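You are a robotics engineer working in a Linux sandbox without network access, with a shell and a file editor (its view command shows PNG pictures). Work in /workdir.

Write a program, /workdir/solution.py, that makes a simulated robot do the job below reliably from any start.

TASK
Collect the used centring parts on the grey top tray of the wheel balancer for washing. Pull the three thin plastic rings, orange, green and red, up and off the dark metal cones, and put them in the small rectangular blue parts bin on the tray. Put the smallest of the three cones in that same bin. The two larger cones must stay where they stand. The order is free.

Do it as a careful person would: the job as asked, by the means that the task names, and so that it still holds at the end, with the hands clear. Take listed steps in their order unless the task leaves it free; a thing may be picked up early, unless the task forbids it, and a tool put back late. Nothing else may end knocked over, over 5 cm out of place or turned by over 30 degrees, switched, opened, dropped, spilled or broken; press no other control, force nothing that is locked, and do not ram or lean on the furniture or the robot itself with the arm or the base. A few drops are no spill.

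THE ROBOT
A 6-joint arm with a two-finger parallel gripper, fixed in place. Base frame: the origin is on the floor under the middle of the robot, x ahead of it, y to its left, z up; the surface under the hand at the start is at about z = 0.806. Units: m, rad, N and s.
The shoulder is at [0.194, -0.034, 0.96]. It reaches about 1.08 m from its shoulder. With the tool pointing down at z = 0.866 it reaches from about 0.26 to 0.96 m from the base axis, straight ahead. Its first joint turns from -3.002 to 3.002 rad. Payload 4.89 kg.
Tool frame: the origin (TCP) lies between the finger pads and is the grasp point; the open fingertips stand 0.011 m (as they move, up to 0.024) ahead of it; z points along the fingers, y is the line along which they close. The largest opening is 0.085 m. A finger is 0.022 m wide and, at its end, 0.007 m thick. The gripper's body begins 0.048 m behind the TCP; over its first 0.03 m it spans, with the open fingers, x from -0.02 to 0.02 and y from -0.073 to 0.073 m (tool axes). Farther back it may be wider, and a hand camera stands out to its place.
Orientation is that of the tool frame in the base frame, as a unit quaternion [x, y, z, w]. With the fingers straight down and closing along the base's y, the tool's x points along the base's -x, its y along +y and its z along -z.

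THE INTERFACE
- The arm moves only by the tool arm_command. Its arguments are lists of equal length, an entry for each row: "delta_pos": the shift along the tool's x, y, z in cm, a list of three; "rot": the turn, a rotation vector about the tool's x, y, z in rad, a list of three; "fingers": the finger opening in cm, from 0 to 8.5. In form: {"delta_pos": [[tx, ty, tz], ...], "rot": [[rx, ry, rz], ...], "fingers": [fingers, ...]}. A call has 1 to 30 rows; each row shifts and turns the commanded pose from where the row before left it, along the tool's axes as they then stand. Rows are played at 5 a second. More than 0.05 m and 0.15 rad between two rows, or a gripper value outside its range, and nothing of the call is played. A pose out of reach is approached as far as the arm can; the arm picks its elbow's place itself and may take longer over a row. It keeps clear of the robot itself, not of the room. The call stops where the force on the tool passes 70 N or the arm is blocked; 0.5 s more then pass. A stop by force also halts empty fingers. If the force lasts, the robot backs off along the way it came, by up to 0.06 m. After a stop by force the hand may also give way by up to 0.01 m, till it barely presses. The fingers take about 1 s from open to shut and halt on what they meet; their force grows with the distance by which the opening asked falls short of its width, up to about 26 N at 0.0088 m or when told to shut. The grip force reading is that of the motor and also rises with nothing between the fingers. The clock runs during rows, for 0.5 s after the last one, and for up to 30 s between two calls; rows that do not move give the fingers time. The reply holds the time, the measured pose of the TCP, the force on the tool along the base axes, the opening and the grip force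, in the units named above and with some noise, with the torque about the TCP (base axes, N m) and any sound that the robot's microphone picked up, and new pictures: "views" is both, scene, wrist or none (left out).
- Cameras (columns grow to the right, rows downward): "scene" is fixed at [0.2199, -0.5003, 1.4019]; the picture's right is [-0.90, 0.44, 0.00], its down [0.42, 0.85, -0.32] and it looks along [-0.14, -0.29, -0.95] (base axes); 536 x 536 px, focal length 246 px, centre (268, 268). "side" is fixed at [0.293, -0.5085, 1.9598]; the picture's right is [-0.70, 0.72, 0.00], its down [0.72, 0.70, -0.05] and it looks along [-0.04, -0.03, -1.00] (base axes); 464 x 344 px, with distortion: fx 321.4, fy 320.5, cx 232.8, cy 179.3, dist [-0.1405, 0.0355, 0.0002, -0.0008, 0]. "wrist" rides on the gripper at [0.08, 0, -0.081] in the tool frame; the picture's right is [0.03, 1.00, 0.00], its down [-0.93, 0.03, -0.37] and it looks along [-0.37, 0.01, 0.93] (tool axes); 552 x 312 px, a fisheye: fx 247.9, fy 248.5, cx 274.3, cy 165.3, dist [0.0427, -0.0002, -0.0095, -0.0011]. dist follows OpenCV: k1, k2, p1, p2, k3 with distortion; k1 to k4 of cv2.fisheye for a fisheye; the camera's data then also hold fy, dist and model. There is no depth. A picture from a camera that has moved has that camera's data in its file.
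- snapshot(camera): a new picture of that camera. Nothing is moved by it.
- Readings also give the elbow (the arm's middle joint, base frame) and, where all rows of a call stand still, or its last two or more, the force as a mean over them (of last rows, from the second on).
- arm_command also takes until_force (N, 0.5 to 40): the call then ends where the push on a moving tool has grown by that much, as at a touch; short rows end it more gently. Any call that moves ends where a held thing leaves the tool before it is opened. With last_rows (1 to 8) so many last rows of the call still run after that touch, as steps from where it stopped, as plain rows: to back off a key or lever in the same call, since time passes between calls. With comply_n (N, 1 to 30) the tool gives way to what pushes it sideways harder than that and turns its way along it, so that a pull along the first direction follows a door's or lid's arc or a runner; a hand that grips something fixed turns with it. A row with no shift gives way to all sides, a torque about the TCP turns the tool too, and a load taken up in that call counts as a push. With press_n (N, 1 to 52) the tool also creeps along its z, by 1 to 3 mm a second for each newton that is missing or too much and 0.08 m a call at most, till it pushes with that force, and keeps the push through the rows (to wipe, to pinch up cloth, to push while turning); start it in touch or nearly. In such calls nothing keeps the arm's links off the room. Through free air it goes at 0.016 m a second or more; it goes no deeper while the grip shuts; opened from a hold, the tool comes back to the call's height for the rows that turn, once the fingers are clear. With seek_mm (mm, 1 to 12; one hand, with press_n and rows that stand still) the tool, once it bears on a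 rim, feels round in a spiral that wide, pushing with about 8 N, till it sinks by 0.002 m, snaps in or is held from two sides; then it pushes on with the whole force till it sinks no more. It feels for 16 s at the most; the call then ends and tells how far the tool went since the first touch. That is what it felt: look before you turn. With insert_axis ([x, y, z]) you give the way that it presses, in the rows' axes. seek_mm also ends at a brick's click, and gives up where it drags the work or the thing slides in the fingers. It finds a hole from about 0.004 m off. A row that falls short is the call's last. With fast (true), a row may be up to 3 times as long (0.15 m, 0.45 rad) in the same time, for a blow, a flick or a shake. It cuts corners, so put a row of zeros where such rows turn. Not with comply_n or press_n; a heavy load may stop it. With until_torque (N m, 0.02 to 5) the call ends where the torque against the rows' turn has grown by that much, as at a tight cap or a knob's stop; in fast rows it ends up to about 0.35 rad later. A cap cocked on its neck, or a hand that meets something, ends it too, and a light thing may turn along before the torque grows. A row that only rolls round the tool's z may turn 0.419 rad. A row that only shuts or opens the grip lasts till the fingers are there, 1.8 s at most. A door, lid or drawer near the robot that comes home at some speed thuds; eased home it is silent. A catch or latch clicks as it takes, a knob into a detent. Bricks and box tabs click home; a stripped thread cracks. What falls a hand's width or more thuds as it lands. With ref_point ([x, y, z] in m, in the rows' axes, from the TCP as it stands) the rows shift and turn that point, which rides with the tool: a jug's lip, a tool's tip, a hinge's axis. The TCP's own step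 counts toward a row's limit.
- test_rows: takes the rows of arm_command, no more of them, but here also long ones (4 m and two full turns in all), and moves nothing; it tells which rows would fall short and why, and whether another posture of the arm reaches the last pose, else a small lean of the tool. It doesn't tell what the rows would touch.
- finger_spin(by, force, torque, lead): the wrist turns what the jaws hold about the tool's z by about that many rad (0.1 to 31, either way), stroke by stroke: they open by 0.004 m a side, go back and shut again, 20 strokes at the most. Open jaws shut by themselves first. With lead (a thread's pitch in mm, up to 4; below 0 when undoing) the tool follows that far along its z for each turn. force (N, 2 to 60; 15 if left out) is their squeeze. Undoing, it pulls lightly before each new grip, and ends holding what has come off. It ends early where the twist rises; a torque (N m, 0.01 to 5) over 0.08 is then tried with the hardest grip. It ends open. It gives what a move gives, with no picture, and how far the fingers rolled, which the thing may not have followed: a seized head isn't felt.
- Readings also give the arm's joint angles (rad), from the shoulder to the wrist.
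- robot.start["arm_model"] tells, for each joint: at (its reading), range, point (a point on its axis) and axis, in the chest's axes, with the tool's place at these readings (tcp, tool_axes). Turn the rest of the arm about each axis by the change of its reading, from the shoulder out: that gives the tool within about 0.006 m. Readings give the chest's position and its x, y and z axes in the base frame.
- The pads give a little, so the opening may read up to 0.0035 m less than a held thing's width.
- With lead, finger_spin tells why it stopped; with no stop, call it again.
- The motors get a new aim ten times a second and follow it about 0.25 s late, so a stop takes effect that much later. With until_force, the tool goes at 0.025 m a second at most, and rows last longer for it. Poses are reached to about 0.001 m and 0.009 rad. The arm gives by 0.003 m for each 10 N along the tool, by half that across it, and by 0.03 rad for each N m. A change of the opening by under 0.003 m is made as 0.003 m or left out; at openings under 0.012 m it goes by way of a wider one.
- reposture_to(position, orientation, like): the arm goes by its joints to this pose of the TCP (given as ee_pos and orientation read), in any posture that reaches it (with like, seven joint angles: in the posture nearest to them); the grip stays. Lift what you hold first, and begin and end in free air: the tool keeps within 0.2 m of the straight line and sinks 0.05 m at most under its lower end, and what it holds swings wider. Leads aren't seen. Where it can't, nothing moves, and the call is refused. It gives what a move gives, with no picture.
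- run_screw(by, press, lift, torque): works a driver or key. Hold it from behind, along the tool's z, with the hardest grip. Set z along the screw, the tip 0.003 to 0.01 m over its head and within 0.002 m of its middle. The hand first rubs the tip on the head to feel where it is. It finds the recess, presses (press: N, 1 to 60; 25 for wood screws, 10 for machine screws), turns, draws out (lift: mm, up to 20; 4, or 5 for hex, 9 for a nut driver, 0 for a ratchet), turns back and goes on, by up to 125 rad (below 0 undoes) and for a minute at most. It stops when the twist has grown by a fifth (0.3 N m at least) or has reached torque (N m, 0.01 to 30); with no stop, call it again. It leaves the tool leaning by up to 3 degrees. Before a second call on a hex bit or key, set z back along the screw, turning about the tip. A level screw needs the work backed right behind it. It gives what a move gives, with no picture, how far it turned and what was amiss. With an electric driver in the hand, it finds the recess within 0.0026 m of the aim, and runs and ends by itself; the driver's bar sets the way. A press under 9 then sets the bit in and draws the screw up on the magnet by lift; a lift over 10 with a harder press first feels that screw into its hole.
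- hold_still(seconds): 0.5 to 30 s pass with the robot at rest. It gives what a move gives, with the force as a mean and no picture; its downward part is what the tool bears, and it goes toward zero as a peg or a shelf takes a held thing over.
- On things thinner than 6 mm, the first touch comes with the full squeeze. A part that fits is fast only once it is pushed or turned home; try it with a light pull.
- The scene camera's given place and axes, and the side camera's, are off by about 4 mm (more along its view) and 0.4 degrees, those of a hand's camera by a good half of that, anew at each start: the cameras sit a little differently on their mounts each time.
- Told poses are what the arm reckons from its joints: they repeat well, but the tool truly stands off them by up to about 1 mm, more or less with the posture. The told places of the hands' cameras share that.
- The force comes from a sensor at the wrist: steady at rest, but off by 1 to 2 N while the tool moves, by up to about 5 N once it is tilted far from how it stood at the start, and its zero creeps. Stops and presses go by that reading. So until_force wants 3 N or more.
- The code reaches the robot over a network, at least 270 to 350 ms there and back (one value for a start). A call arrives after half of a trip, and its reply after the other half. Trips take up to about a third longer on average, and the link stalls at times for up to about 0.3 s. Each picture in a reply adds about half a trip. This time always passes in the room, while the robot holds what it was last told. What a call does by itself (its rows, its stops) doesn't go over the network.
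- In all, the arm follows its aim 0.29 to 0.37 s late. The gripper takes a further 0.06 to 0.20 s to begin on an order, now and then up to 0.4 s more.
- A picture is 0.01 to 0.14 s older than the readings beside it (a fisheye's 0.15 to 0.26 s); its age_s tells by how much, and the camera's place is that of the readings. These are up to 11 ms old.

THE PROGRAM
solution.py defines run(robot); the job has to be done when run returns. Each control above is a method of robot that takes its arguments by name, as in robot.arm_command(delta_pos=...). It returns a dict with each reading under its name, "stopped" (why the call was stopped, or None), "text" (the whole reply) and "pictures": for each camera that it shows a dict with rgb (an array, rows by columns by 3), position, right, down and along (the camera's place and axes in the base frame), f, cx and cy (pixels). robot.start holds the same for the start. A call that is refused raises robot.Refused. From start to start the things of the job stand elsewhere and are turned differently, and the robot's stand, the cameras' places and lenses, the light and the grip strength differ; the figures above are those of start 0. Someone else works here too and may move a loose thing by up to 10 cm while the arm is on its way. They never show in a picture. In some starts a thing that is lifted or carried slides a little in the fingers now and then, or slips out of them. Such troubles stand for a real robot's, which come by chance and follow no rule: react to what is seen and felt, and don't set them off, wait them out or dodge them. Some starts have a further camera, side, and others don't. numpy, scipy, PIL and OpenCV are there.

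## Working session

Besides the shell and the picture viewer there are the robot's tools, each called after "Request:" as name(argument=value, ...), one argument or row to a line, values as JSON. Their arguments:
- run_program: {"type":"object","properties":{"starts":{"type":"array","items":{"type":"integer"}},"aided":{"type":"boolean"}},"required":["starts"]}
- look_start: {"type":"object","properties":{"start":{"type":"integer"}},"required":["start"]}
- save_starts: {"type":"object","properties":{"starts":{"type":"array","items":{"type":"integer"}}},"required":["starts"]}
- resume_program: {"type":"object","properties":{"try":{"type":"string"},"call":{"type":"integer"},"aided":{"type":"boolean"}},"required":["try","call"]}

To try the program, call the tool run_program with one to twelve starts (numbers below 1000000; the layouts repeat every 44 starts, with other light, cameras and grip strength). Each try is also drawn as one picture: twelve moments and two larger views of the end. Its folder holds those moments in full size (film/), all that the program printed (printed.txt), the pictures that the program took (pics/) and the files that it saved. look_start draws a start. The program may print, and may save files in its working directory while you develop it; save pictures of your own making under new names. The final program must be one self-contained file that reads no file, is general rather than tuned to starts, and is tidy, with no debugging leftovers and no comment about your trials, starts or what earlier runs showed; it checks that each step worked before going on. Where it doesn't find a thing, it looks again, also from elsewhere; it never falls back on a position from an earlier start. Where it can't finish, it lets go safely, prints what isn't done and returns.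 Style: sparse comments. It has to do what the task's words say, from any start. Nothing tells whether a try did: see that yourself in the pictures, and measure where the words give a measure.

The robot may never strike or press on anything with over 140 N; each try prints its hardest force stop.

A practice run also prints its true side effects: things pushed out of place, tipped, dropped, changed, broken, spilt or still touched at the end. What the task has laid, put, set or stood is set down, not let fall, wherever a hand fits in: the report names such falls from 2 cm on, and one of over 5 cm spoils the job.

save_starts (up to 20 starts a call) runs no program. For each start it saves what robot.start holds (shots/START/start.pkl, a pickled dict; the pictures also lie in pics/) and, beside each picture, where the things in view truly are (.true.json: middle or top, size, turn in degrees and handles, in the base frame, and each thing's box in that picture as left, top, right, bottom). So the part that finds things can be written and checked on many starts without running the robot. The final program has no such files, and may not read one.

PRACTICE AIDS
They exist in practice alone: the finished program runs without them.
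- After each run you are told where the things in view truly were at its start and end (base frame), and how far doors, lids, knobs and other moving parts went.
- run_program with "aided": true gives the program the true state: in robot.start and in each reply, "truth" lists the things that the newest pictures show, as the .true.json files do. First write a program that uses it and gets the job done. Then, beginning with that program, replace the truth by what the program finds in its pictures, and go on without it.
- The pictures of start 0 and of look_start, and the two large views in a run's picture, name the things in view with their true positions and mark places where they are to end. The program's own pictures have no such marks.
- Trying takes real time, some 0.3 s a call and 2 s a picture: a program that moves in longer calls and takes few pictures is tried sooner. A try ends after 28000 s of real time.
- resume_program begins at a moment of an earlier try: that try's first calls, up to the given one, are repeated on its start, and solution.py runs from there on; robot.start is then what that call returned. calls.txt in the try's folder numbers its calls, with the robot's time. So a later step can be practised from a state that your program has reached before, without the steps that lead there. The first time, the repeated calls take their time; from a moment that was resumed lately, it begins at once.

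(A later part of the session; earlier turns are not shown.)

View /workdir/runs/038_start1033/film.png

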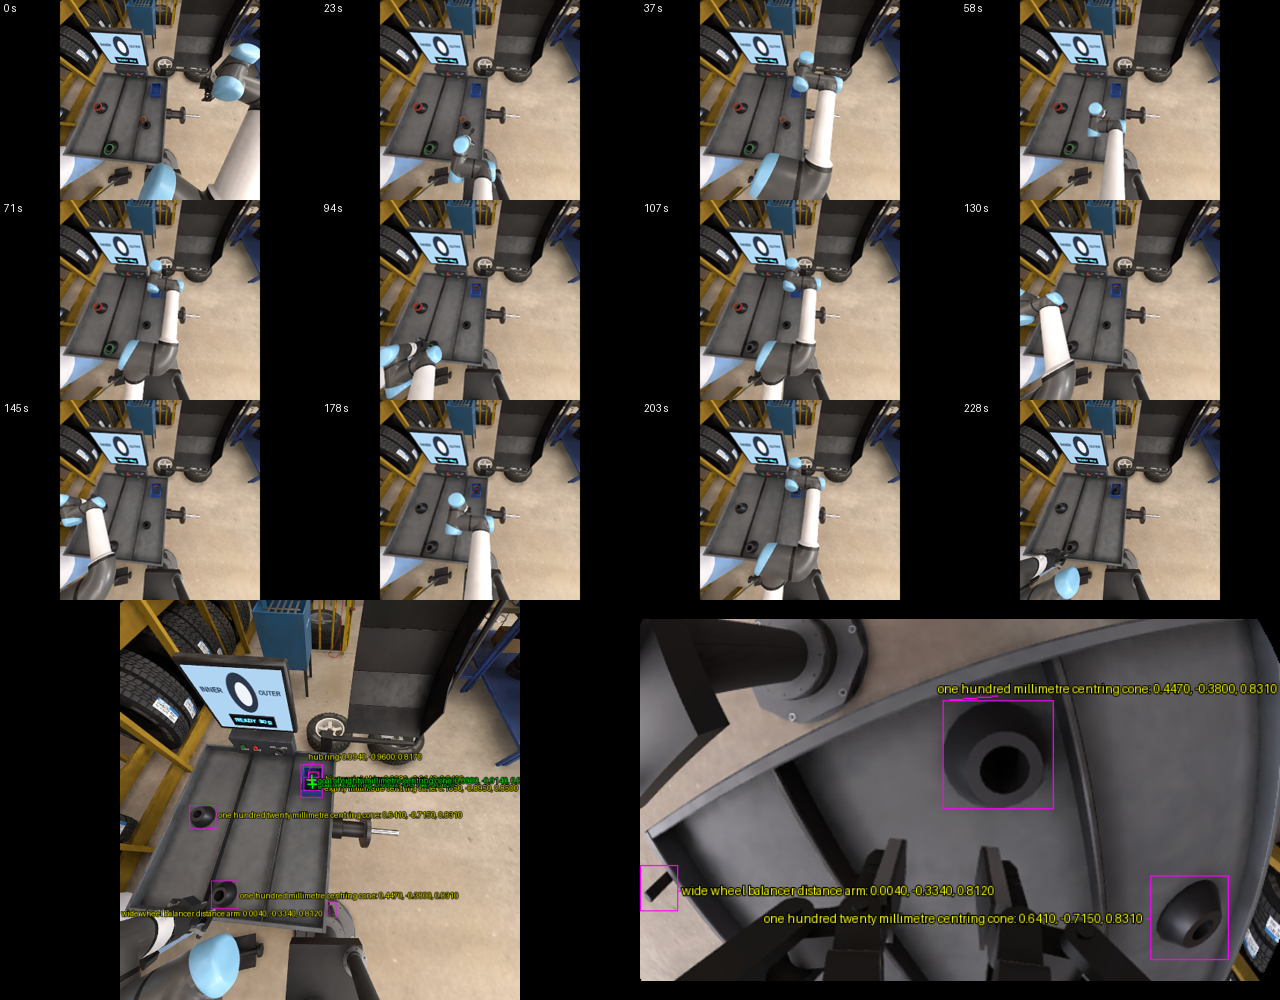

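```bash
cd /workdir && wc -l src/*.py && cat src/50_job.py
```

```text
  146 src/00_head.py
  195 src/10_things.py
  559 src/20_vision.py
  130 src/30_arm.py
  226 src/40_plan.py
  514 src/50_job.py
 1770 total


# ---------------------------------------------------------------- the job

ORDER = ("orange ring", "green ring", "red ring", "small cone")
CLOSE, HIGH = 0.215, 0.36
SHORT_FALL, LONG_FALL = 0.019, 0.04
LEAST_CONE_WEIGHT = 2.5


class GiveUp(Exception):
    pass


class Job:
    def __init__(self, robot):
        self.robot, self.arm = robot, Arm(robot)
        self.fixed_cameras = [c for c in robot.start["pictures"] if c != "wrist"]
        self.plan = Planner(self.arm, View(robot.start, "wrist"))
        self.mount = np.zeros(3)
        self.casts = dict.fromkeys(robot.start["pictures"], 0.0)
        self.radii = dict(RING_RADII)
        self.bin = self.bin_home = None
        self.last_seen = {}
        self.handled = set()
        self.stored = {}
        self.held, self.grip_width = None, 0.0

    @property
    def tray(self):
        return self.plan.tray

    def on_floor(self, point, height=0.0):
        return np.array([point[0], point[1], self.tray.centre[2] + height])

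    # ------------------------------------------------------------ looking

    def fixed_views(self):
        views = [View(self.robot.snapshot(camera=c), c) for c in self.fixed_cameras]
        for view in views:
            view.read_colours(self.tray, self.casts[view.camera])
        return views

    def hand_view(self):
        view = View(self.arm.picture(), "wrist", self.mount)
        view.read_colours(self.tray, self.casts["wrist"])
        if self.held is not None and not self.held.is_ring:
            view.hide(self.arm.pose.carry(self.held))
        return view

    def travel(self, goal, picture=False):
        step = 0.04 if self.held is None else 0.03
        return self.arm.play(self.plan.route(goal, self.held, step), picture=picture)

    def look(self, target, height=CLOSE, earlier=()):
        """A picture of the target from the hand, or of a place on the way to it if it cannot be faced."""
        home = self.arm.kin.base + 0.6 * unit((self.tray.centre - self.arm.kin.base) * [1, 1, 0])
        for share in (0, 0.15, 0.3, 0.6, 1):
            pose = self.plan.viewpoint(target + share * (home - target) * [1, 1, 0], height, earlier)
            if pose is not None:
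                self.travel(pose, picture=True)
                break
        return self.hand_view()

    def spots(self, name, views):
        """Places where the thing may be, the likeliest first."""
        if name == "bin":
            return colour_spots(views, self.tray, HUES[name], 0.05, 2e-3)
        if name in RING_RADII:
            return colour_spots(views, self.tray, HUES[name], 0.03, 1e-4, 2)
        cones = find_cones(views, self.tray)
        if name in cones:
            return [cones[name].centre]
        unknown = busy_spots(views, self.tray, 3) if name in self.handled else []
        return [p for p in unknown if all(flat_distance(p, c.centre) > 0.04 for c in cones.values())]

    def leads(self, name):
        """Where the thing was last seen, then what the fixed cameras suggest, then what a round over the tray does."""
        if name in self.last_seen:
            yield self.last_seen[name]
            yield from self.spots(name, [self.look(self.last_seen[name], HIGH)])
        yield from self.spots(name, self.fixed_views())
        for place in self.tray.world(Tray.OVERVIEW):
            yield from self.spots(name, [self.look(place, HIGH)])

    def see_ring(self, name, views, near, within):
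        """The ring as the views show it near a point, with the worst of its agreements with them."""
        spots = [p for p in self.spots(name, views) if flat_distance(p, near) < within]
        ring = spots and fit_ring(name, Part.ring(name, spots[0], UP, self.radii[name]), views, any_way=True)
        if not ring or abs(ring.radius / RING_RADII[name] - 1) > 0.35:
            return None, 0.0
        return ring, np.min(np.array([ring_agreement(name, ring, v) for v in views]) / (0.45, 0.8))

    def see(self, name, views, near, within):
        if name in RING_RADII:
            ring, agreement = self.see_ring(name, views, near, within)
            return ring if agreement > (1 if len(views) > 1 else 0.5) else None
        cones = [find_cones(views, self.tray, near, within, self.bin.scale).get(name)]
        if name in self.handled:
            cones.append(find_fallen_cone(name, views, self.tray, near, within, self.bin.scale))
        return max(filter(None, cones), key=lambda c: outline_score(c, views) - 0.05 * (c.tilt > 0), default=None)

    def locate(self, name):
        """The part, or None, and two close views that agree on it."""
        for lead in self.leads(name):
            views = [self.look(lead)]
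            for _ in range(3):
                rough = self.see(name, views[-1:], lead, 0.2)
                if rough is None:
                    break
                lead = self.on_floor(rough.centre, np.clip(rough.centre[2] - self.tray.centre[2], 0.005, 0.05))
                views.append(self.look(lead, earlier=views))
                for other in views[-2::-1]:
                    part = self.see(name, [other, views[-1]], lead, 0.05)
                    if part is not None:
                        self.last_seen[name] = part.centre
                        return part, [other, views[-1]]
        return None, []

    def neighbours(self, name, near, views):
        """Everything else that the views show around a point."""
        cones = find_cones(views, self.tray, near, 0.2, self.bin.scale)
        self.last_seen.update({n: c.centre for n, c in cones.items() if n not in self.last_seen})
        things = [c for c in cones.values() if name in RING_RADII or flat_distance(c.centre, near) > 0.035]
        for other in set(RING_RADII) - {name} - set(self.stored):
            ring, agreement = self.see_ring(other, views, near, 0.16)
            things += [ring] * int(agreement > 0.6)
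        if any(flat_distance(p, near) < 0.25 for p in self.spots("bin", views)):
            known = self.bin
            if self.update_bin(views) and flat_distance(self.bin.centre, known.centre) < 0.02:
                self.bin = known
        return things + [self.bin]

    def update_bin(self, views, sized=True):
        """Fits the bin anew; False if the views do not show it well."""
        tub, score = None, 0
        if self.bin is not None:
            tub, score = fit_bin(self.bin, views, sized=sized)
        if score < 0.93:
            for spot in self.spots("bin", views):
                guess = Bin(self.on_floor(spot), 0, self.bin.scale if self.bin else USUAL_SCALE)
                tub, score = max((tub, score), fit_bin(guess, views, any_way=True, sized=sized), key=lambda f: f[1])
        if score < 0.8 or max(sample(v.free, v.outline(tub.faces())).mean() for v in views) < 0.35:
            return False
        self.bin, self.last_seen["bin"] = tub, tub.centre + 0.04 * UP
        return True

    def find_bin(self):
        for lead in self.leads("bin"):
            first = self.look(lead, 0.29)
            for spot in self.spots("bin", [first]):
                if self.update_bin([first, self.look(spot, 0.29, [first])], sized=False):
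                    return
        raise GiveUp("the blue bin was not found")

    # ------------------------------------------------------------ getting ready

    def survey(self):
        """Finds the tray roughly, and returns the views that showed it."""
        views = [View(self.robot.start, c) for c in self.robot.start["pictures"]]
        swing = self.arm.kin.swing(self.arm.pose)
        self.arm.swing_to(swing)
        for aside in (0, 0.5, -0.5):
            if aside:
                self.arm.swing_to(swing + aside)
                views = [View(self.robot.snapshot(camera=c), c) for c in self.fixed_cameras]
                views.append(View(self.arm.picture(), "wrist"))
            self.plan.tray = find_tray(views) or find_tray([v for v in views if not v.on_hand])
            if self.tray is not None:
                return views
        raise GiveUp("the balancer's tray was not found")

    def free_spots(self, near, views, radius):
        """Points of the floor around which the views show nothing but bare tray."""
        grid = bare_places(views, self.tray, radius)
        return grid[np.argsort(flat_distance(grid, near))]

    def touch_floor(self, view):
        """The height of the tray's floor, felt with the shut fingers at a place that the view shows bare."""
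        arm, kin = self.arm, self.arm.kin
        for spot in self.free_spots(arm.pose.p, [view], 0.08):
            above = kin.rolled(spot + (tip_lead(0) + 0.035) * UP, -UP, kin.roll(arm.pose))
            if kin.strain(above) > 0.2 or self.tray.fixture_distance(spot + 0.1 * UP) < 0.1:
                continue
            arm.opening = 0.0
            touched = self.travel(above) and not arm.feel(above.shifted(-0.06 * UP), 3, 0.045) and arm.stopped
            arm.rest()
            height = arm.pose.p[2] - tip_lead(0)
            arm.move(above)
            return height if touched and abs(height - spot[2]) < 0.022 else None
        return None

    def calibrate(self, first_views):
        """Learns how the hand's camera sits, and where exactly the tray stands and its floor lies."""
        replies, views = [self.robot.start], []
        distances = flat_distance(self.tray.world(Tray.OVERVIEW), self.arm.kin.base)
        for place in Tray.OVERVIEW[np.argsort(abs(distances - 0.6))]:
            self.arm.opening = MAX_OPENING
            self.look(self.tray.world(place), HIGH)
            replies.append(self.arm.reply)
            self.mount = fit_mount(replies)
            views.append(self.hand_view())
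            self.plan.tray = find_tray(first_views + views) or self.tray
            floor = self.touch_floor(self.hand_view()) if len(views) > 1 else None
            if floor is not None:
                self.plan.tray = fit_tray(Tray(np.append(self.tray.centre[:2], floor), self.tray.yaw), views)
                self.arm.opening = RING_OPENING
                return
        raise GiveUp("the tray's floor could not be felt")

    def match_colours(self, fixed_views):
        """Has each camera see both the red and the orange ring, so that it can tell them apart."""
        for view in fixed_views:
            view.read_colours(self.tray)
            self.casts[view.camera] = warm_cast([view], self.tray) or 0.0
            view.read_colours(self.tray, self.casts[view.camera])
        self.last_seen = {name: spot for name in HUES for spot in self.spots(name, fixed_views)[:1]}
        views = []
        known = [self.last_seen[name] for name in ("red ring", "orange ring") if name in self.last_seen]
        for place in known + list(self.tray.world(Tray.OVERVIEW)):
            views.append(self.look(place, 0.29))
            cast = warm_cast(views, self.tray)
            if cast is not None and len(views) >= len(known):
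                self.casts["wrist"] = cast
                return

    # ------------------------------------------------------------ picking

    def settled(self, ring, things):
        """A ring that lies about flat is taken to rest exactly on the floor or on a cone."""
        tops = [t.end(1)[2] for t in things if isinstance(t, Part) and flat_distance(t.centre, ring.centre) < t.narrow]
        for level in [self.tray.centre[2]] + tops:
            if ring.tilt < 0.13 and abs(ring.end(-1)[2] - level) < 0.0035:
                return replace(ring, centre=np.append(ring.centre[:2], level + ring.height / 2), axis=UP)
        return ring

    def still_there(self, name, part, view):
        if part.is_ring:
            again = fit_ring(name, part, [view], within=part.wide + 0.02, trust=(0.004, 0.003, 0.3, 0.0005))
            if again is None or ring_agreement(name, again, view)[0] < 0.35:
                return False
            shift = again.centre - part.centre
        else:
            shifts = lattice(*[np.linspace(-0.016, 0.016, 33)] * 2, [0])
            scores = cone_score(part, [view], shifts)
            if scores.max() < 0.15:
                return False
            shift = shifts[scores.argmax()]
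        return np.linalg.norm(np.cross(shift, unit(part.centre - view.pos))) < 0.004

    def holding(self):
        """Whether the part is still in the fingers. A cone whose wall has become thinner there has slid down."""
        part, width = self.held, self.arm.width
        if width < (0.0012 if part.is_ring else 0.006):
            self.held = None
            if not part.is_ring and self.bin_home is None:
                self.bin_home = self.bin
        elif not part.is_ring and width < self.grip_width - 0.003:
            slid = min((self.grip_width - width) / (part.wide - part.narrow), 0.55) * part.height
            self.held, self.grip_width = replace(part, centre=part.centre + (0, 0, slid)), width
        return self.held is not None

    def pick(self, name, part, grasp):
        """Takes the part up; False if it has moved or does not come along."""
        arm = self.arm
        hover = grasp.pose.backed(APPROACH)
        arm.opening = grasp.opening
        rise = excess(TRAVEL_HEIGHT - 0.01, self.plan.lowest(hover, hand_shape(mm(grasp.opening))[0]))
        if not self.travel(arm.kin.within_reach(hover.shifted(rise * UP)), picture=True):
            return False
        if not self.still_there(name, part, self.hand_view()):
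            return False
        if arm.move(hover, 0.012, guard=5):
            arm.feel(grasp.pose)
        if np.linalg.norm(arm.pose.p - grasp.pose.p) < (0.003 if part.is_ring else 0.008):
            arm.grip(0.0)
            self.held, self.grip_width = grasp.held, arm.width
            self.handled.add(name)
            if self.holding():
                arm.move(arm.pose.shifted(0.03 * UP), 0.005, guard=15)
                arm.rest()
                if self.holding() and self.held is not grasp.held:
                    self.put_down_here()
            if self.held is not None:
                return True
            arm.grip(grasp.opening)
        arm.move(arm.pose.backed(0.04), 0.015)
        return False

    # ------------------------------------------------------------ placing

    def view_with_load(self, name):
        """A picture from the hand, from which a held ring's place in the fingers is taken anew."""
        view, hand = self.hand_view(), self.arm.pose
        part = hand.carry(self.held)
        if part.is_ring:
            ring = fit_ring(name, part, [view], on_tray=False, within=part.wide + 0.02,
                            trust=(0.004, 0.003, 0.3, 0.0003))
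            if ring is not None and min(ring_agreement(name, ring, view, on_tray=False)) > 0.6:
                part, self.held = ring, hand.in_hand(ring)
        else:
            view.hide(part)
        return view

    def level_in_bin(self, spot, part):
        """The height at which the part would rest at a spot of the bin, in the bin's frame."""
        under = [p for p in self.stored.values() if flat_distance(p.centre, spot) < 0.85 * (p.wide + part.wide)]
        return max([p.end(1)[2] for p in under], default=Bin.FLOOR)

    def bin_spots(self):
        """Places for the held part and their costs: two rings go side by side, the rest on top of the wider one."""
        part, below = self.held, list(self.stored.values())
        slack = excess((Bin.HALF - Bin.WALL) * self.bin.scale - 0.003, part.wide)
        if part.is_ring and (len(below) < 2 or not all(p.is_ring for p in below)):
            wanted = -slack * (np.sign(max(below, key=lambda p: p.height).centre[:2]) if below else 1)
        else:
            along = max(below, key=lambda p: p.wide).centre[1] if below else 0
            wanted = np.clip([0, along * (0.7 if part.is_ring else 1)], -slack, slack)
        flat = np.vstack([lattice(np.linspace(-1, 1, 3), np.linspace(-1, 1, 7)) * slack, wanted])
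        spots = [(x, y, self.level_in_bin((x, y, 0), part)) for x, y in flat]
        return self.bin.world(spots), (np.linalg.norm(flat - wanted, axis=1) / 0.03) ** 1.5

    def set_down(self, release, greatest_fall):
        """Lowers the held part till it rests and lets go; if it is stopped too high, it is lifted again."""
        arm = self.arm
        above, laden = arm.pose, arm.force[2]
        beyond = 0.003 if self.held.is_ring else self.plan.lowest(release.pose, self.held.rims) + 0.003
        arm.feel(release.pose.shifted(-beyond * UP), slow_part=beyond + 0.02)
        if self.holding() and release.fall + arm.pose.p[2] - release.pose.p[2] < greatest_fall:
            self.let_go(release.opening, laden)
        else:
            arm.move(above, 0.015)

    def put_down_here(self):
        arm, laden = self.arm, self.arm.force[2]
        arm.feel(arm.pose.shifted(-(self.plan.lowest(arm.pose, self.held.rims) + 0.003) * UP))
        self.let_go(arm.width + 0.012, laden)

    def shed_cone(self, laden):
        """True once the cone's weight is off the open hand; if it is wedged on the finger, it is rubbed off."""
        arm, low = self.arm, self.arm.pose
        lifted = low.shifted(0.012 * UP)
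        inward = unit((low.R @ self.held.centre) * (1, 1, 0))
        for push in (0, 0.01, 0.014, 0.018, 0.018):
            pressed = low.shifted(-push * UP)
            arm.play(arm.pose.path_through([pressed, pressed.shifted(0.45 * push * inward), lifted], 0.004))
            if arm.force[2] > laden + LEAST_CONE_WEIGHT:
                return True
        return False

    def let_go(self, opening, laden):
        arm = self.arm
        arm.grip(opening)
        clear = arm.kin.within_reach(arm.pose.shifted(0.04 * UP))
        if self.held.is_ring or self.shed_cone(laden):
            self.held = None
            arm.move(clear, 0.01)
        else:
            arm.grip(0.0)

    def carry_over(self, name, release, picture=False):
        """Brings the held part above the place of its release; False if it does not get there."""
        rise = TRAVEL_HEIGHT - self.plan.lowest(release.pose, self.held.rims)
        arrived = self.travel(self.arm.kin.within_reach(release.pose.shifted(rise * UP)), picture)
        self.last_seen[name] = self.on_floor(self.arm.pose.carry(self.held).centre, 0.02)
        if not arrived:
            self.arm.rest(4)
        return self.holding() and arrived

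    def lay_down(self, name, spots, others):
        """Lays the held part on the bare tray, as flat as the arm can, to take it anew."""
        costs = np.linspace(0, 0.3, len(spots)) + 5 * excess(flat_distance(spots, self.arm.kin.base), 0.8)
        release = self.plan.release(self.held, spots, costs, others, 0.0, (15, 30, 45, 55, 62))
        if release is not None and self.carry_over(name, release):
            self.set_down(release, LONG_FALL)

    def place(self, name, greatest_fall):
        """Sets the held part into the bin, after a last look from above; it stays in the hand if that fails."""
        def plan():
            release = self.plan.release(self.held, *self.bin_spots(), [self.bin], self.bin.yaw)
            return release if release is not None and release.fall < greatest_fall else None

        for _ in range(3):
            release = self.held and plan()
            if not release or not self.carry_over(name, release, picture=True):
                return
            if not self.update_bin([self.view_with_load(name)]):
                self.find_bin()
            release = plan()
            if release and self.carry_over(name, release):
                self.set_down(release, greatest_fall)

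    def store(self, name, part):
        spot = self.bin.local(part.centre)
        spot[2] = self.level_in_bin(spot, part) + part.height / 2
        self.stored[name] = replace(part, centre=spot, axis=UP)

    def in_bin(self, name):
        """Looks into the bin, from two sides if need be, and notes the part if it lies there."""
        views = []
        for _ in range(2):
            views.append(self.look(self.bin.centre + 0.02 * UP, 0.25, views))
            if not self.update_bin(views[-1:]):
                self.find_bin()
                views = [self.look(self.bin.centre + 0.02 * UP, 0.25)]
            part = find_in_bin(name, self.bin, views[-1], self.radii)
            if part is not None:
                self.store(name, part)
                return True
        return False

    def deliver(self, name, may_regrip, spots, others):
        """Puts the held part into the bin, or else back on the tray."""
        self.place(name, SHORT_FALL)
        if self.held is not None and may_regrip and abs(self.held.axis[2]) < 0.95:
            self.lay_down(name, spots, others)
        self.place(name, LONG_FALL)
        if self.held is not None:
            self.lay_down(name, spots, others)
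        if self.held is not None:
            raise GiveUp(f"no place was found for the {name}")

    def collect(self, name):
        failed = []
        for attempt in range(6):
            self.arm.opening = RING_OPENING
            part, views = self.locate(name)
            if part is None:
                self.in_bin(name)
                return
            self.plan.tray = fit_tray(self.tray, views, wide=False)
            others = self.neighbours(name, part.centre, views)
            if self.bin.holds(part.centre):
                self.store(name, part)
                return
            if part.is_ring:
                part, self.radii[name] = self.settled(part, others), part.radius
            grasp = self.plan.grasp(part, others, failed)
            if grasp is None:
                return
            if not self.pick(name, part, grasp):
                failed.append(grasp.pose)
                continue
            self.deliver(name, attempt < 3, self.free_spots(part.centre, views, part.wide + 0.02)[:120:10], others)
            if flat_distance(self.last_seen[name], self.bin.centre) < Bin.extent and self.in_bin(name):
                return

    def recheck(self):
        """Strikes off a stored ring that turns out to lie on the tray."""
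        views = self.fixed_views()
        for name in [n for n in self.stored if n in RING_RADII]:
            strays = [p for p in self.spots(name, views) if flat_distance(p, self.bin.centre) > Bin.extent]
            for spot in strays[:1]:
                self.last_seen[name] = spot
                ring, agreement = self.see_ring(name, [self.look(spot)], spot, 0.06)
                if agreement > 1 and not self.bin.holds(self.on_floor(ring.centre)):
                    del self.stored[name]

    def bin_shoved(self):
        home = self.bin_home or self.bin
        return flat_distance(home.centre, self.bin.centre) > 0.03 or abs(wrap(home.yaw - self.bin.yaw)) > 0.35

    def restore_bin(self):
        """Slides the bin back to where it stood before the cone slipped out of the hand."""
        arm = self.arm
        contents = [p.moved(self.bin.centre, self.bin.axes) for p in self.stored.values()]
        way = self.plan.drag(self.bin, self.bin_home, contents)
        arm.opening = WALL_OPENING
        if way is None or not self.travel(way[0].backed(APPROACH)):
            return
        if arm.feel(way[0]):
            arm.grip(0.0)
            arm.play(arm.pose.path_through(way[1:], 0.005), guard=15)
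            arm.grip(WALL_OPENING)
        arm.move(arm.pose.backed(0.04), 0.01)
        self.last_seen["bin"] = self.on_floor(arm.pose.p, 0.04)
        self.find_bin()

    def work(self):
        first_views = self.survey()
        self.calibrate(first_views)
        self.match_colours([v for v in first_views if not v.on_hand])
        self.find_bin()
        for _ in range(3):
            for name in ORDER:
                if name not in self.stored:
                    self.collect(name)
            if self.bin_shoved():
                self.restore_bin()
            self.recheck()
            if len(self.stored) == len(ORDER) and not self.bin_shoved():
                return
        if self.bin_shoved():
            raise GiveUp("the bin was pushed aside and could not be slid back")

    def withdraw(self):
        """Sets down whatever is still held and lifts the hand clear."""
        arm = self.arm
        if self.held is not None:
            self.put_down_here()
        if self.tray is not None and self.held is None:
            rise = excess(0.16, self.plan.lowest(arm.pose, hand_shape(mm(arm.width))[0]))
            arm.move(arm.kin.within_reach(arm.pose.shifted(rise * UP)), 0.02)


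def run(robot):
    job = Job(robot)
    try:
        job.work()
    except (GiveUp, robot.Refused) as reason:
        print(f"Stopped: {reason}")
    job.withdraw()
    missing = [name for name in ORDER if name not in job.stored]
    print("Not in the bin: " + ", ".join(missing) if missing else "The three rings and the small cone are in the bin.")
```

```bash
cd /workdir && python3 - <<'E'
from PIL import Image, ImageDraw
d='runs/038_start1033/pics/'
names=['029','032','045','051','067','073','084','092']
W,H=552,312
m=Image.new('RGB',(W*2,H*4))
for i,n in enumerate(names):
    im=Image.open(d+n+'_wrist.png').convert('RGB')
    ImageDraw.Draw(im).text((5,5),n,fill=(255,255,0))
    m.paste(im,((i%2)*W,(i//2)*H))
m=m.resize((int(m.width*1.3),int(m.height*1.3)))
m.save('pics/m1033.png')
E
cat src/30_arm.py; cat mk.sh; cat dev/wrap.py
```

```text
# ---------------------------------------------------------------- arm

class Kinematics:
    """The arm's geometry, elbow up, with lengths from the arm's own model."""
    SWING, ROLL = 1.83, 2.95

    def __init__(self, start):
        model = start["arm_model"]
        pts, side = np.array(model["point"])[[0, 1, 3, 4, 5]], np.array(model["axis"][1])
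        self.base = pts[0] + start["chest position"]
        self.span = sum(np.linalg.norm(np.cross(pts[k + 1] - pts[k], side)) for k in (1, 2)) - 0.007
        self.offset = (pts[4] - pts[0]) @ side
        self.hand = (model["tcp"] - pts[4]) @ model["tool_axes"][2]
        self.wrist = np.linalg.norm(np.cross(model["tcp"] - pts[4], model["tool_axes"][2]))

    def _wrist(self, p, z):
        """The first joint's angle, the axis of the fifth joint, and the three joints of the wrist."""
        last = p - self.hand * z
        d = last - self.base
        swing = np.arctan2(d[..., 1], d[..., 0]) - np.arcsin(np.clip(self.offset / flat_distance(d, 0), -1, 1))
        side = heading(swing + np.pi / 2)
        out = unit(np.cross(z, side))
        middle = last - self.wrist * out
        return swing, out, np.stack([middle - self.offset * side, middle, last], -2)

    @staticmethod
    def _nearest(swing):
        """How near the wrist may come; on the left, the elbow would meet the post behind the base."""
        return np.interp(swing, (0.15, 0.45), (0.25, 0.45))

    def swing(self, pose):
        return self._wrist(pose.p, pose.R[..., 2])[0]

    def wrist_points(self, pose):
        return self._wrist(pose.p, pose.R[..., 2])[2]

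    def roll(self, pose):
        x, z = pose.R[..., 0], pose.R[..., 2]
        out = self._wrist(pose.p, z)[1]
        return np.arctan2(dot(x, np.cross(out, z)), -dot(x, out))

    def rolled(self, p, z, roll):
        out = self._wrist(p, z)[1]
        x = np.sin(roll)[..., None] * np.cross(out, z) - np.cos(roll)[..., None] * out
        return Pose.from_axes(p, np.cross(z, x), z)

    def strain(self, pose):
        """A cost that grows toward the arm's limits and is infinite beyond them."""
        swing, _, wrist = self._wrist(pose.p, pose.R[..., 2])
        spare = np.stack([(self.span - np.linalg.norm(wrist[..., 0, :] - self.base, axis=-1)) / 0.015,
                          (flat_distance(wrist[..., 2, :], self.base) - self._nearest(swing)) / 0.05,
                          (self.SWING - abs(swing)) / 0.05,
                          (self.ROLL - abs(self.roll(pose))) / 0.2])
        return np.where(spare.min(0) < 0, np.inf, 0.15 * np.sum(excess(1, spare) ** 2, 0))

    def within_reach(self, pose):
        """The pose, shifted as far as the arm's limits need."""
        swing, _, wrist = self._wrist(pose.p, pose.R[..., 2])
        first, last = wrist[..., 0, :] - self.base, (wrist[..., 2, :] - self.base) * (1, 1, 0)
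        far = excess(np.linalg.norm(first, axis=-1), self.span)
        distance = np.maximum(np.linalg.norm(last, axis=-1), self._nearest(swing)) - 1.1 * far
        bearing = np.clip(swing, -self.SWING, self.SWING) + np.arcsin(self.offset / distance)
        return pose.shifted(distance[..., None] * heading(bearing) - last)


class Arm:
    """Plays poses as rows, and keeps the latest readings."""

    def __init__(self, robot):
        self.robot = robot
        self.kin = Kinematics(robot.start)
        self._read(robot.start)
        self.opening = min(self.width, MAX_OPENING)

    def _read(self, reply):
        self.reply = reply
        self.pose = Pose.read(reply)
        self.width, self.stopped = reply["width"], bool(reply.get("stopped"))
        force = reply.get("mean force")
        self.force = np.array(reply["contact_force"] if force is None else force, float)

    def _rows(self, poses):
        pairs = list(zip([self.pose] + poses, poses))
        return dict(delta_pos=[(100 * a.R.T @ (b.p - a.p)).tolist() for a, b in pairs],
                    rot=[Rot.from_matrix(a.R.T @ b.R).as_rotvec().tolist() for a, b in pairs],
                    fingers=[100 * float(self.opening)] * len(poses))

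    def play(self, poses, guard=None, picture=False):
        """Goes through the poses; False if the arm was stopped or fell short."""
        poses = poses + poses[-1:] * (2 if picture else 1)
        for k in range(0, len(poses), 30):
            batch = poses[k:k + 30]
            options = {} if guard is None else {"until_force": guard}
            views = "wrist" if picture and k + 30 >= len(poses) else "none"
            self._read(self.robot.arm_command(**self._rows(batch), views=views, **options))
            twist = Rot.from_matrix(self.pose.R.T @ batch[-1].R).magnitude()
            if self.stopped or np.linalg.norm(self.pose.p - batch[-1].p) > 0.015 or twist > 0.06:
                return False
        return True

    def move(self, goal, step=0.04, **options):
        return self.play(self.pose.line_to(goal, step), **options)

    def swing_to(self, angle, **options):
        """Turns the first joint alone, which is what keeps the arm clear of the post behind the base."""
        base, pose = self.kin.base, self.pose
        by = np.clip(angle, -self.kin.SWING, self.kin.SWING) - self.kin.swing(pose)
        turns = [turn(UP, a) for a in np.linspace(0, by, 2 + int(abs(by) / 0.03))[1:]]
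        return self.play([Pose(base + t @ (pose.p - base), t @ pose.R) for t in turns], **options)

    def feel(self, goal, force=3.5, slow_part=0.02):
        """Goes straight to the goal, slowly at the end; False if a touch ended it."""
        way = goal.p - self.pose.p
        near = goal.shifted(-unit(way) * min(slow_part, np.linalg.norm(way)))
        return self.play(self.pose.line_to(near, 0.012) + near.line_to(goal, 0.002), guard=force)

    def rest(self, rows=2, **options):
        return self.play([self.pose] * rows, **options)

    def picture(self):
        """A reply with a picture from the hand as it now stands."""
        if "wrist" not in (self.reply.get("pictures") or {}):
            self.rest(1, picture=True)
        return self.reply

    def grip(self, opening):
        self.opening = opening
        return self.rest(3)
cd /workdir; cat src/*.py dev/wrap.py > solution.py; python3 -m py_compile solution.py


# ---- development logging
import pickle, time, traceback
np.set_printoptions(precision=3, suppress=True, linewidth=200)
_T = {}
_LOG = []
_OUT = []
def _say(*a):
    _OUT.append(' '.join(str(x) for x in a))
def _note(r):
    for x in r.get('truth') or []:
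        if 'centre' not in x: continue
        if x['name'] == 'hub ring':
            _T['ring%.4f' % x['size'][0]] = x
        for k, n in (('eighty', 'small cone'), ('hundred mill', 'middle cone'), ('twenty', 'large cone'), ('bin', 'bin')):
            if k in x['name']: _T[n] = x
def _true(name):
    if name in RING_RADII:
        ks = sorted(k for k in _T if k.startswith('ring'))
        return _T[ks[('orange ring', 'green ring', 'red ring').index(name)]] if len(ks) == 3 else None
    return _T.get(name)
def _fmt(x):
    if isinstance(x, Part): return 'Part(%s t%.0f r%.1f)' % (np.round(x.centre, 4).tolist(), np.degrees(x.tilt), 1e3 * x.wide)
    if isinstance(x, Bin): return 'Bin(%s y%.0f s%.3f)' % (x.centre, np.degrees(wrap(x.yaw)), x.scale)
    if isinstance(x, Pose): return 'Pose(%s l%.0f)' % (x.p, np.degrees(x.lean))
    if isinstance(x, Grasp): return 'Grasp(%s o%.0f held %s c%.2f)' % (_fmt(x.pose), 1e3 * x.opening, _fmt(x.held), x.cost)
    if isinstance(x, Release): return 'Release(%s fall %.0f)' % (_fmt(x.pose), 1e3 * x.fall)
    if isinstance(x, View): return 'V%d' % getattr(x, 'n', -1)
    if isinstance(x, (list, tuple)): return '[' + ' '.join(_fmt(y) for y in x) + ']'
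    if isinstance(x, np.ndarray) and x.size > 6: return 'arr'
    if isinstance(x, float): return '%.4f' % x
    return str(x)
class _Robot:
    def __init__(self, r):
        self.r = r; self.start = r.start; self.Refused = r.Refused; self.n = 0
        _note(r.start); r.start['n'] = 0; _LOG.append(r.start)
    def __getattr__(self, k):
        f = getattr(self.r, k)
        def g(**kw):
            r = f(**kw); self.n += 1; r['n'] = self.n; _note(r)
            _LOG.append(r)
            if r.get('stopped') or 'out of reach' in r['text']:
                _say('   #%d STOP' % self.n, (r.get('stopped') or r['text'][r['text'].find('out of reach'):])[:110], r.get('ee_pos'), r.get('contact_force'))
            if r.get('sound'): _say('   #%d SOUND' % self.n, r['sound'])
            return r
        return g
_depth = [0]
def _trace(cls, name, extra=None, args=True):
    f = getattr(cls, name)
    def g(self, *a, **k):
        t = time.process_time(); _depth[0] += 1
        try: r = f(self, *a, **k)
        finally: _depth[0] -= 1
        _say(' ' * _depth[0] + '#%d' % _R[0].n, name, _fmt(a) if args else '', '->', _fmt(r), extra(self, a, r) if extra else '', '(%.1fs)' % (time.process_time() - t))
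        return r
    setattr(cls, name, g)
_vi = View.__init__
def _vinit(self, reply, camera, *a):
    _vi(self, reply, camera, *a); self.n = reply.get('n', -1)
View.__init__ = _vinit
def _err(name, part):
    t = _true(name)
    return '' if t is None or part is None else 'ERR %s tilt %s size %s' % (np.round(1e3 * (part.centre - t['centre']), 1), t.get('tilt'), t['size'])
_trace(Job, 'survey', lambda s, a, r: (s.casts, s.tray))
_trace(Job, 'match_colours', lambda s, a, r: {k: round(float(v), 1) for k, v in s.casts.items()})
_trace(Job, 'put_down_here')
_trace(Job, 'shed_cone')
_trace(Job, 'restore_bin', lambda s, a, r: _fmt([s.bin, s.bin_home]))
_trace(Job, 'locate', lambda s, a, r: _err(a[0], r[0]))
_trace(Job, 'see_ring')
_trace(Job, 'touch_floor', args=False)
_trace(Job, 'calibrate', lambda s, a, r: (1e3 * s.mount, s.tray))
_trace(Job, 'neighbours', lambda s, a, r: 'tray %s %.1f' % (np.round(1e3 * s.tray.centre[:2], 1), 1e3 * s.tray.yaw), args=False)
_trace(Job, 'update_bin', lambda s, a, r: _fmt(s.bin) + (' ERR %s %.1f' % (np.round(1e3 * (s.bin.centre - _T['bin']['centre'])[:2], 1), np.degrees(wrap(s.bin.yaw - np.radians(_T['bin']['yaw'])))) if 'bin' in _T and s.bin else ''))
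_trace(Job, 'still_there', args=False)
_trace(Job, 'pick', lambda s, a, r: 'w %.4f F %s' % (s.arm.width, s.arm.force), args=False)
_trace(Job, 'view_with_load', lambda s, a, r: _fmt(s.held) + ' w %.4f ' % s.arm.width + _err(a[0], s.arm.pose.carry(s.held)), args=False)
_trace(Job, 'set_down', args=False)
_trace(Job, 'lay_down', args=False)
_trace(Job, 'in_bin', lambda s, a, r: _fmt(s.stored.get(a[0])) + (_err(a[0], Pose(s.bin.centre, s.bin.axes).carry(s.stored[a[0]])) if r else ''))
_trace(Planner, 'grasp', args=False)
_trace(Planner, 'release', args=False)
_trace(Arm, 'feel', lambda s, a, r: 'off %s' % np.round(1e3 * (s.pose.p - a[0].p), 1), args=False)
_trace(Arm, 'grip', lambda s, a, r: 'w %.4f F %s' % (s.width, s.force))
_R = [None]
_run = run
def run(robot):
    _R[0] = _Robot(robot)
    try:
        _run(_R[0])
    except Exception:
        _say(traceback.format_exc()); print(traceback.format_exc()[-600:])
    open('trace.txt', 'w').write('\n'.join(_OUT) + '\n')
    pickle.dump([dict(r) for r in _LOG], open('log.pkl', 'wb'))
```

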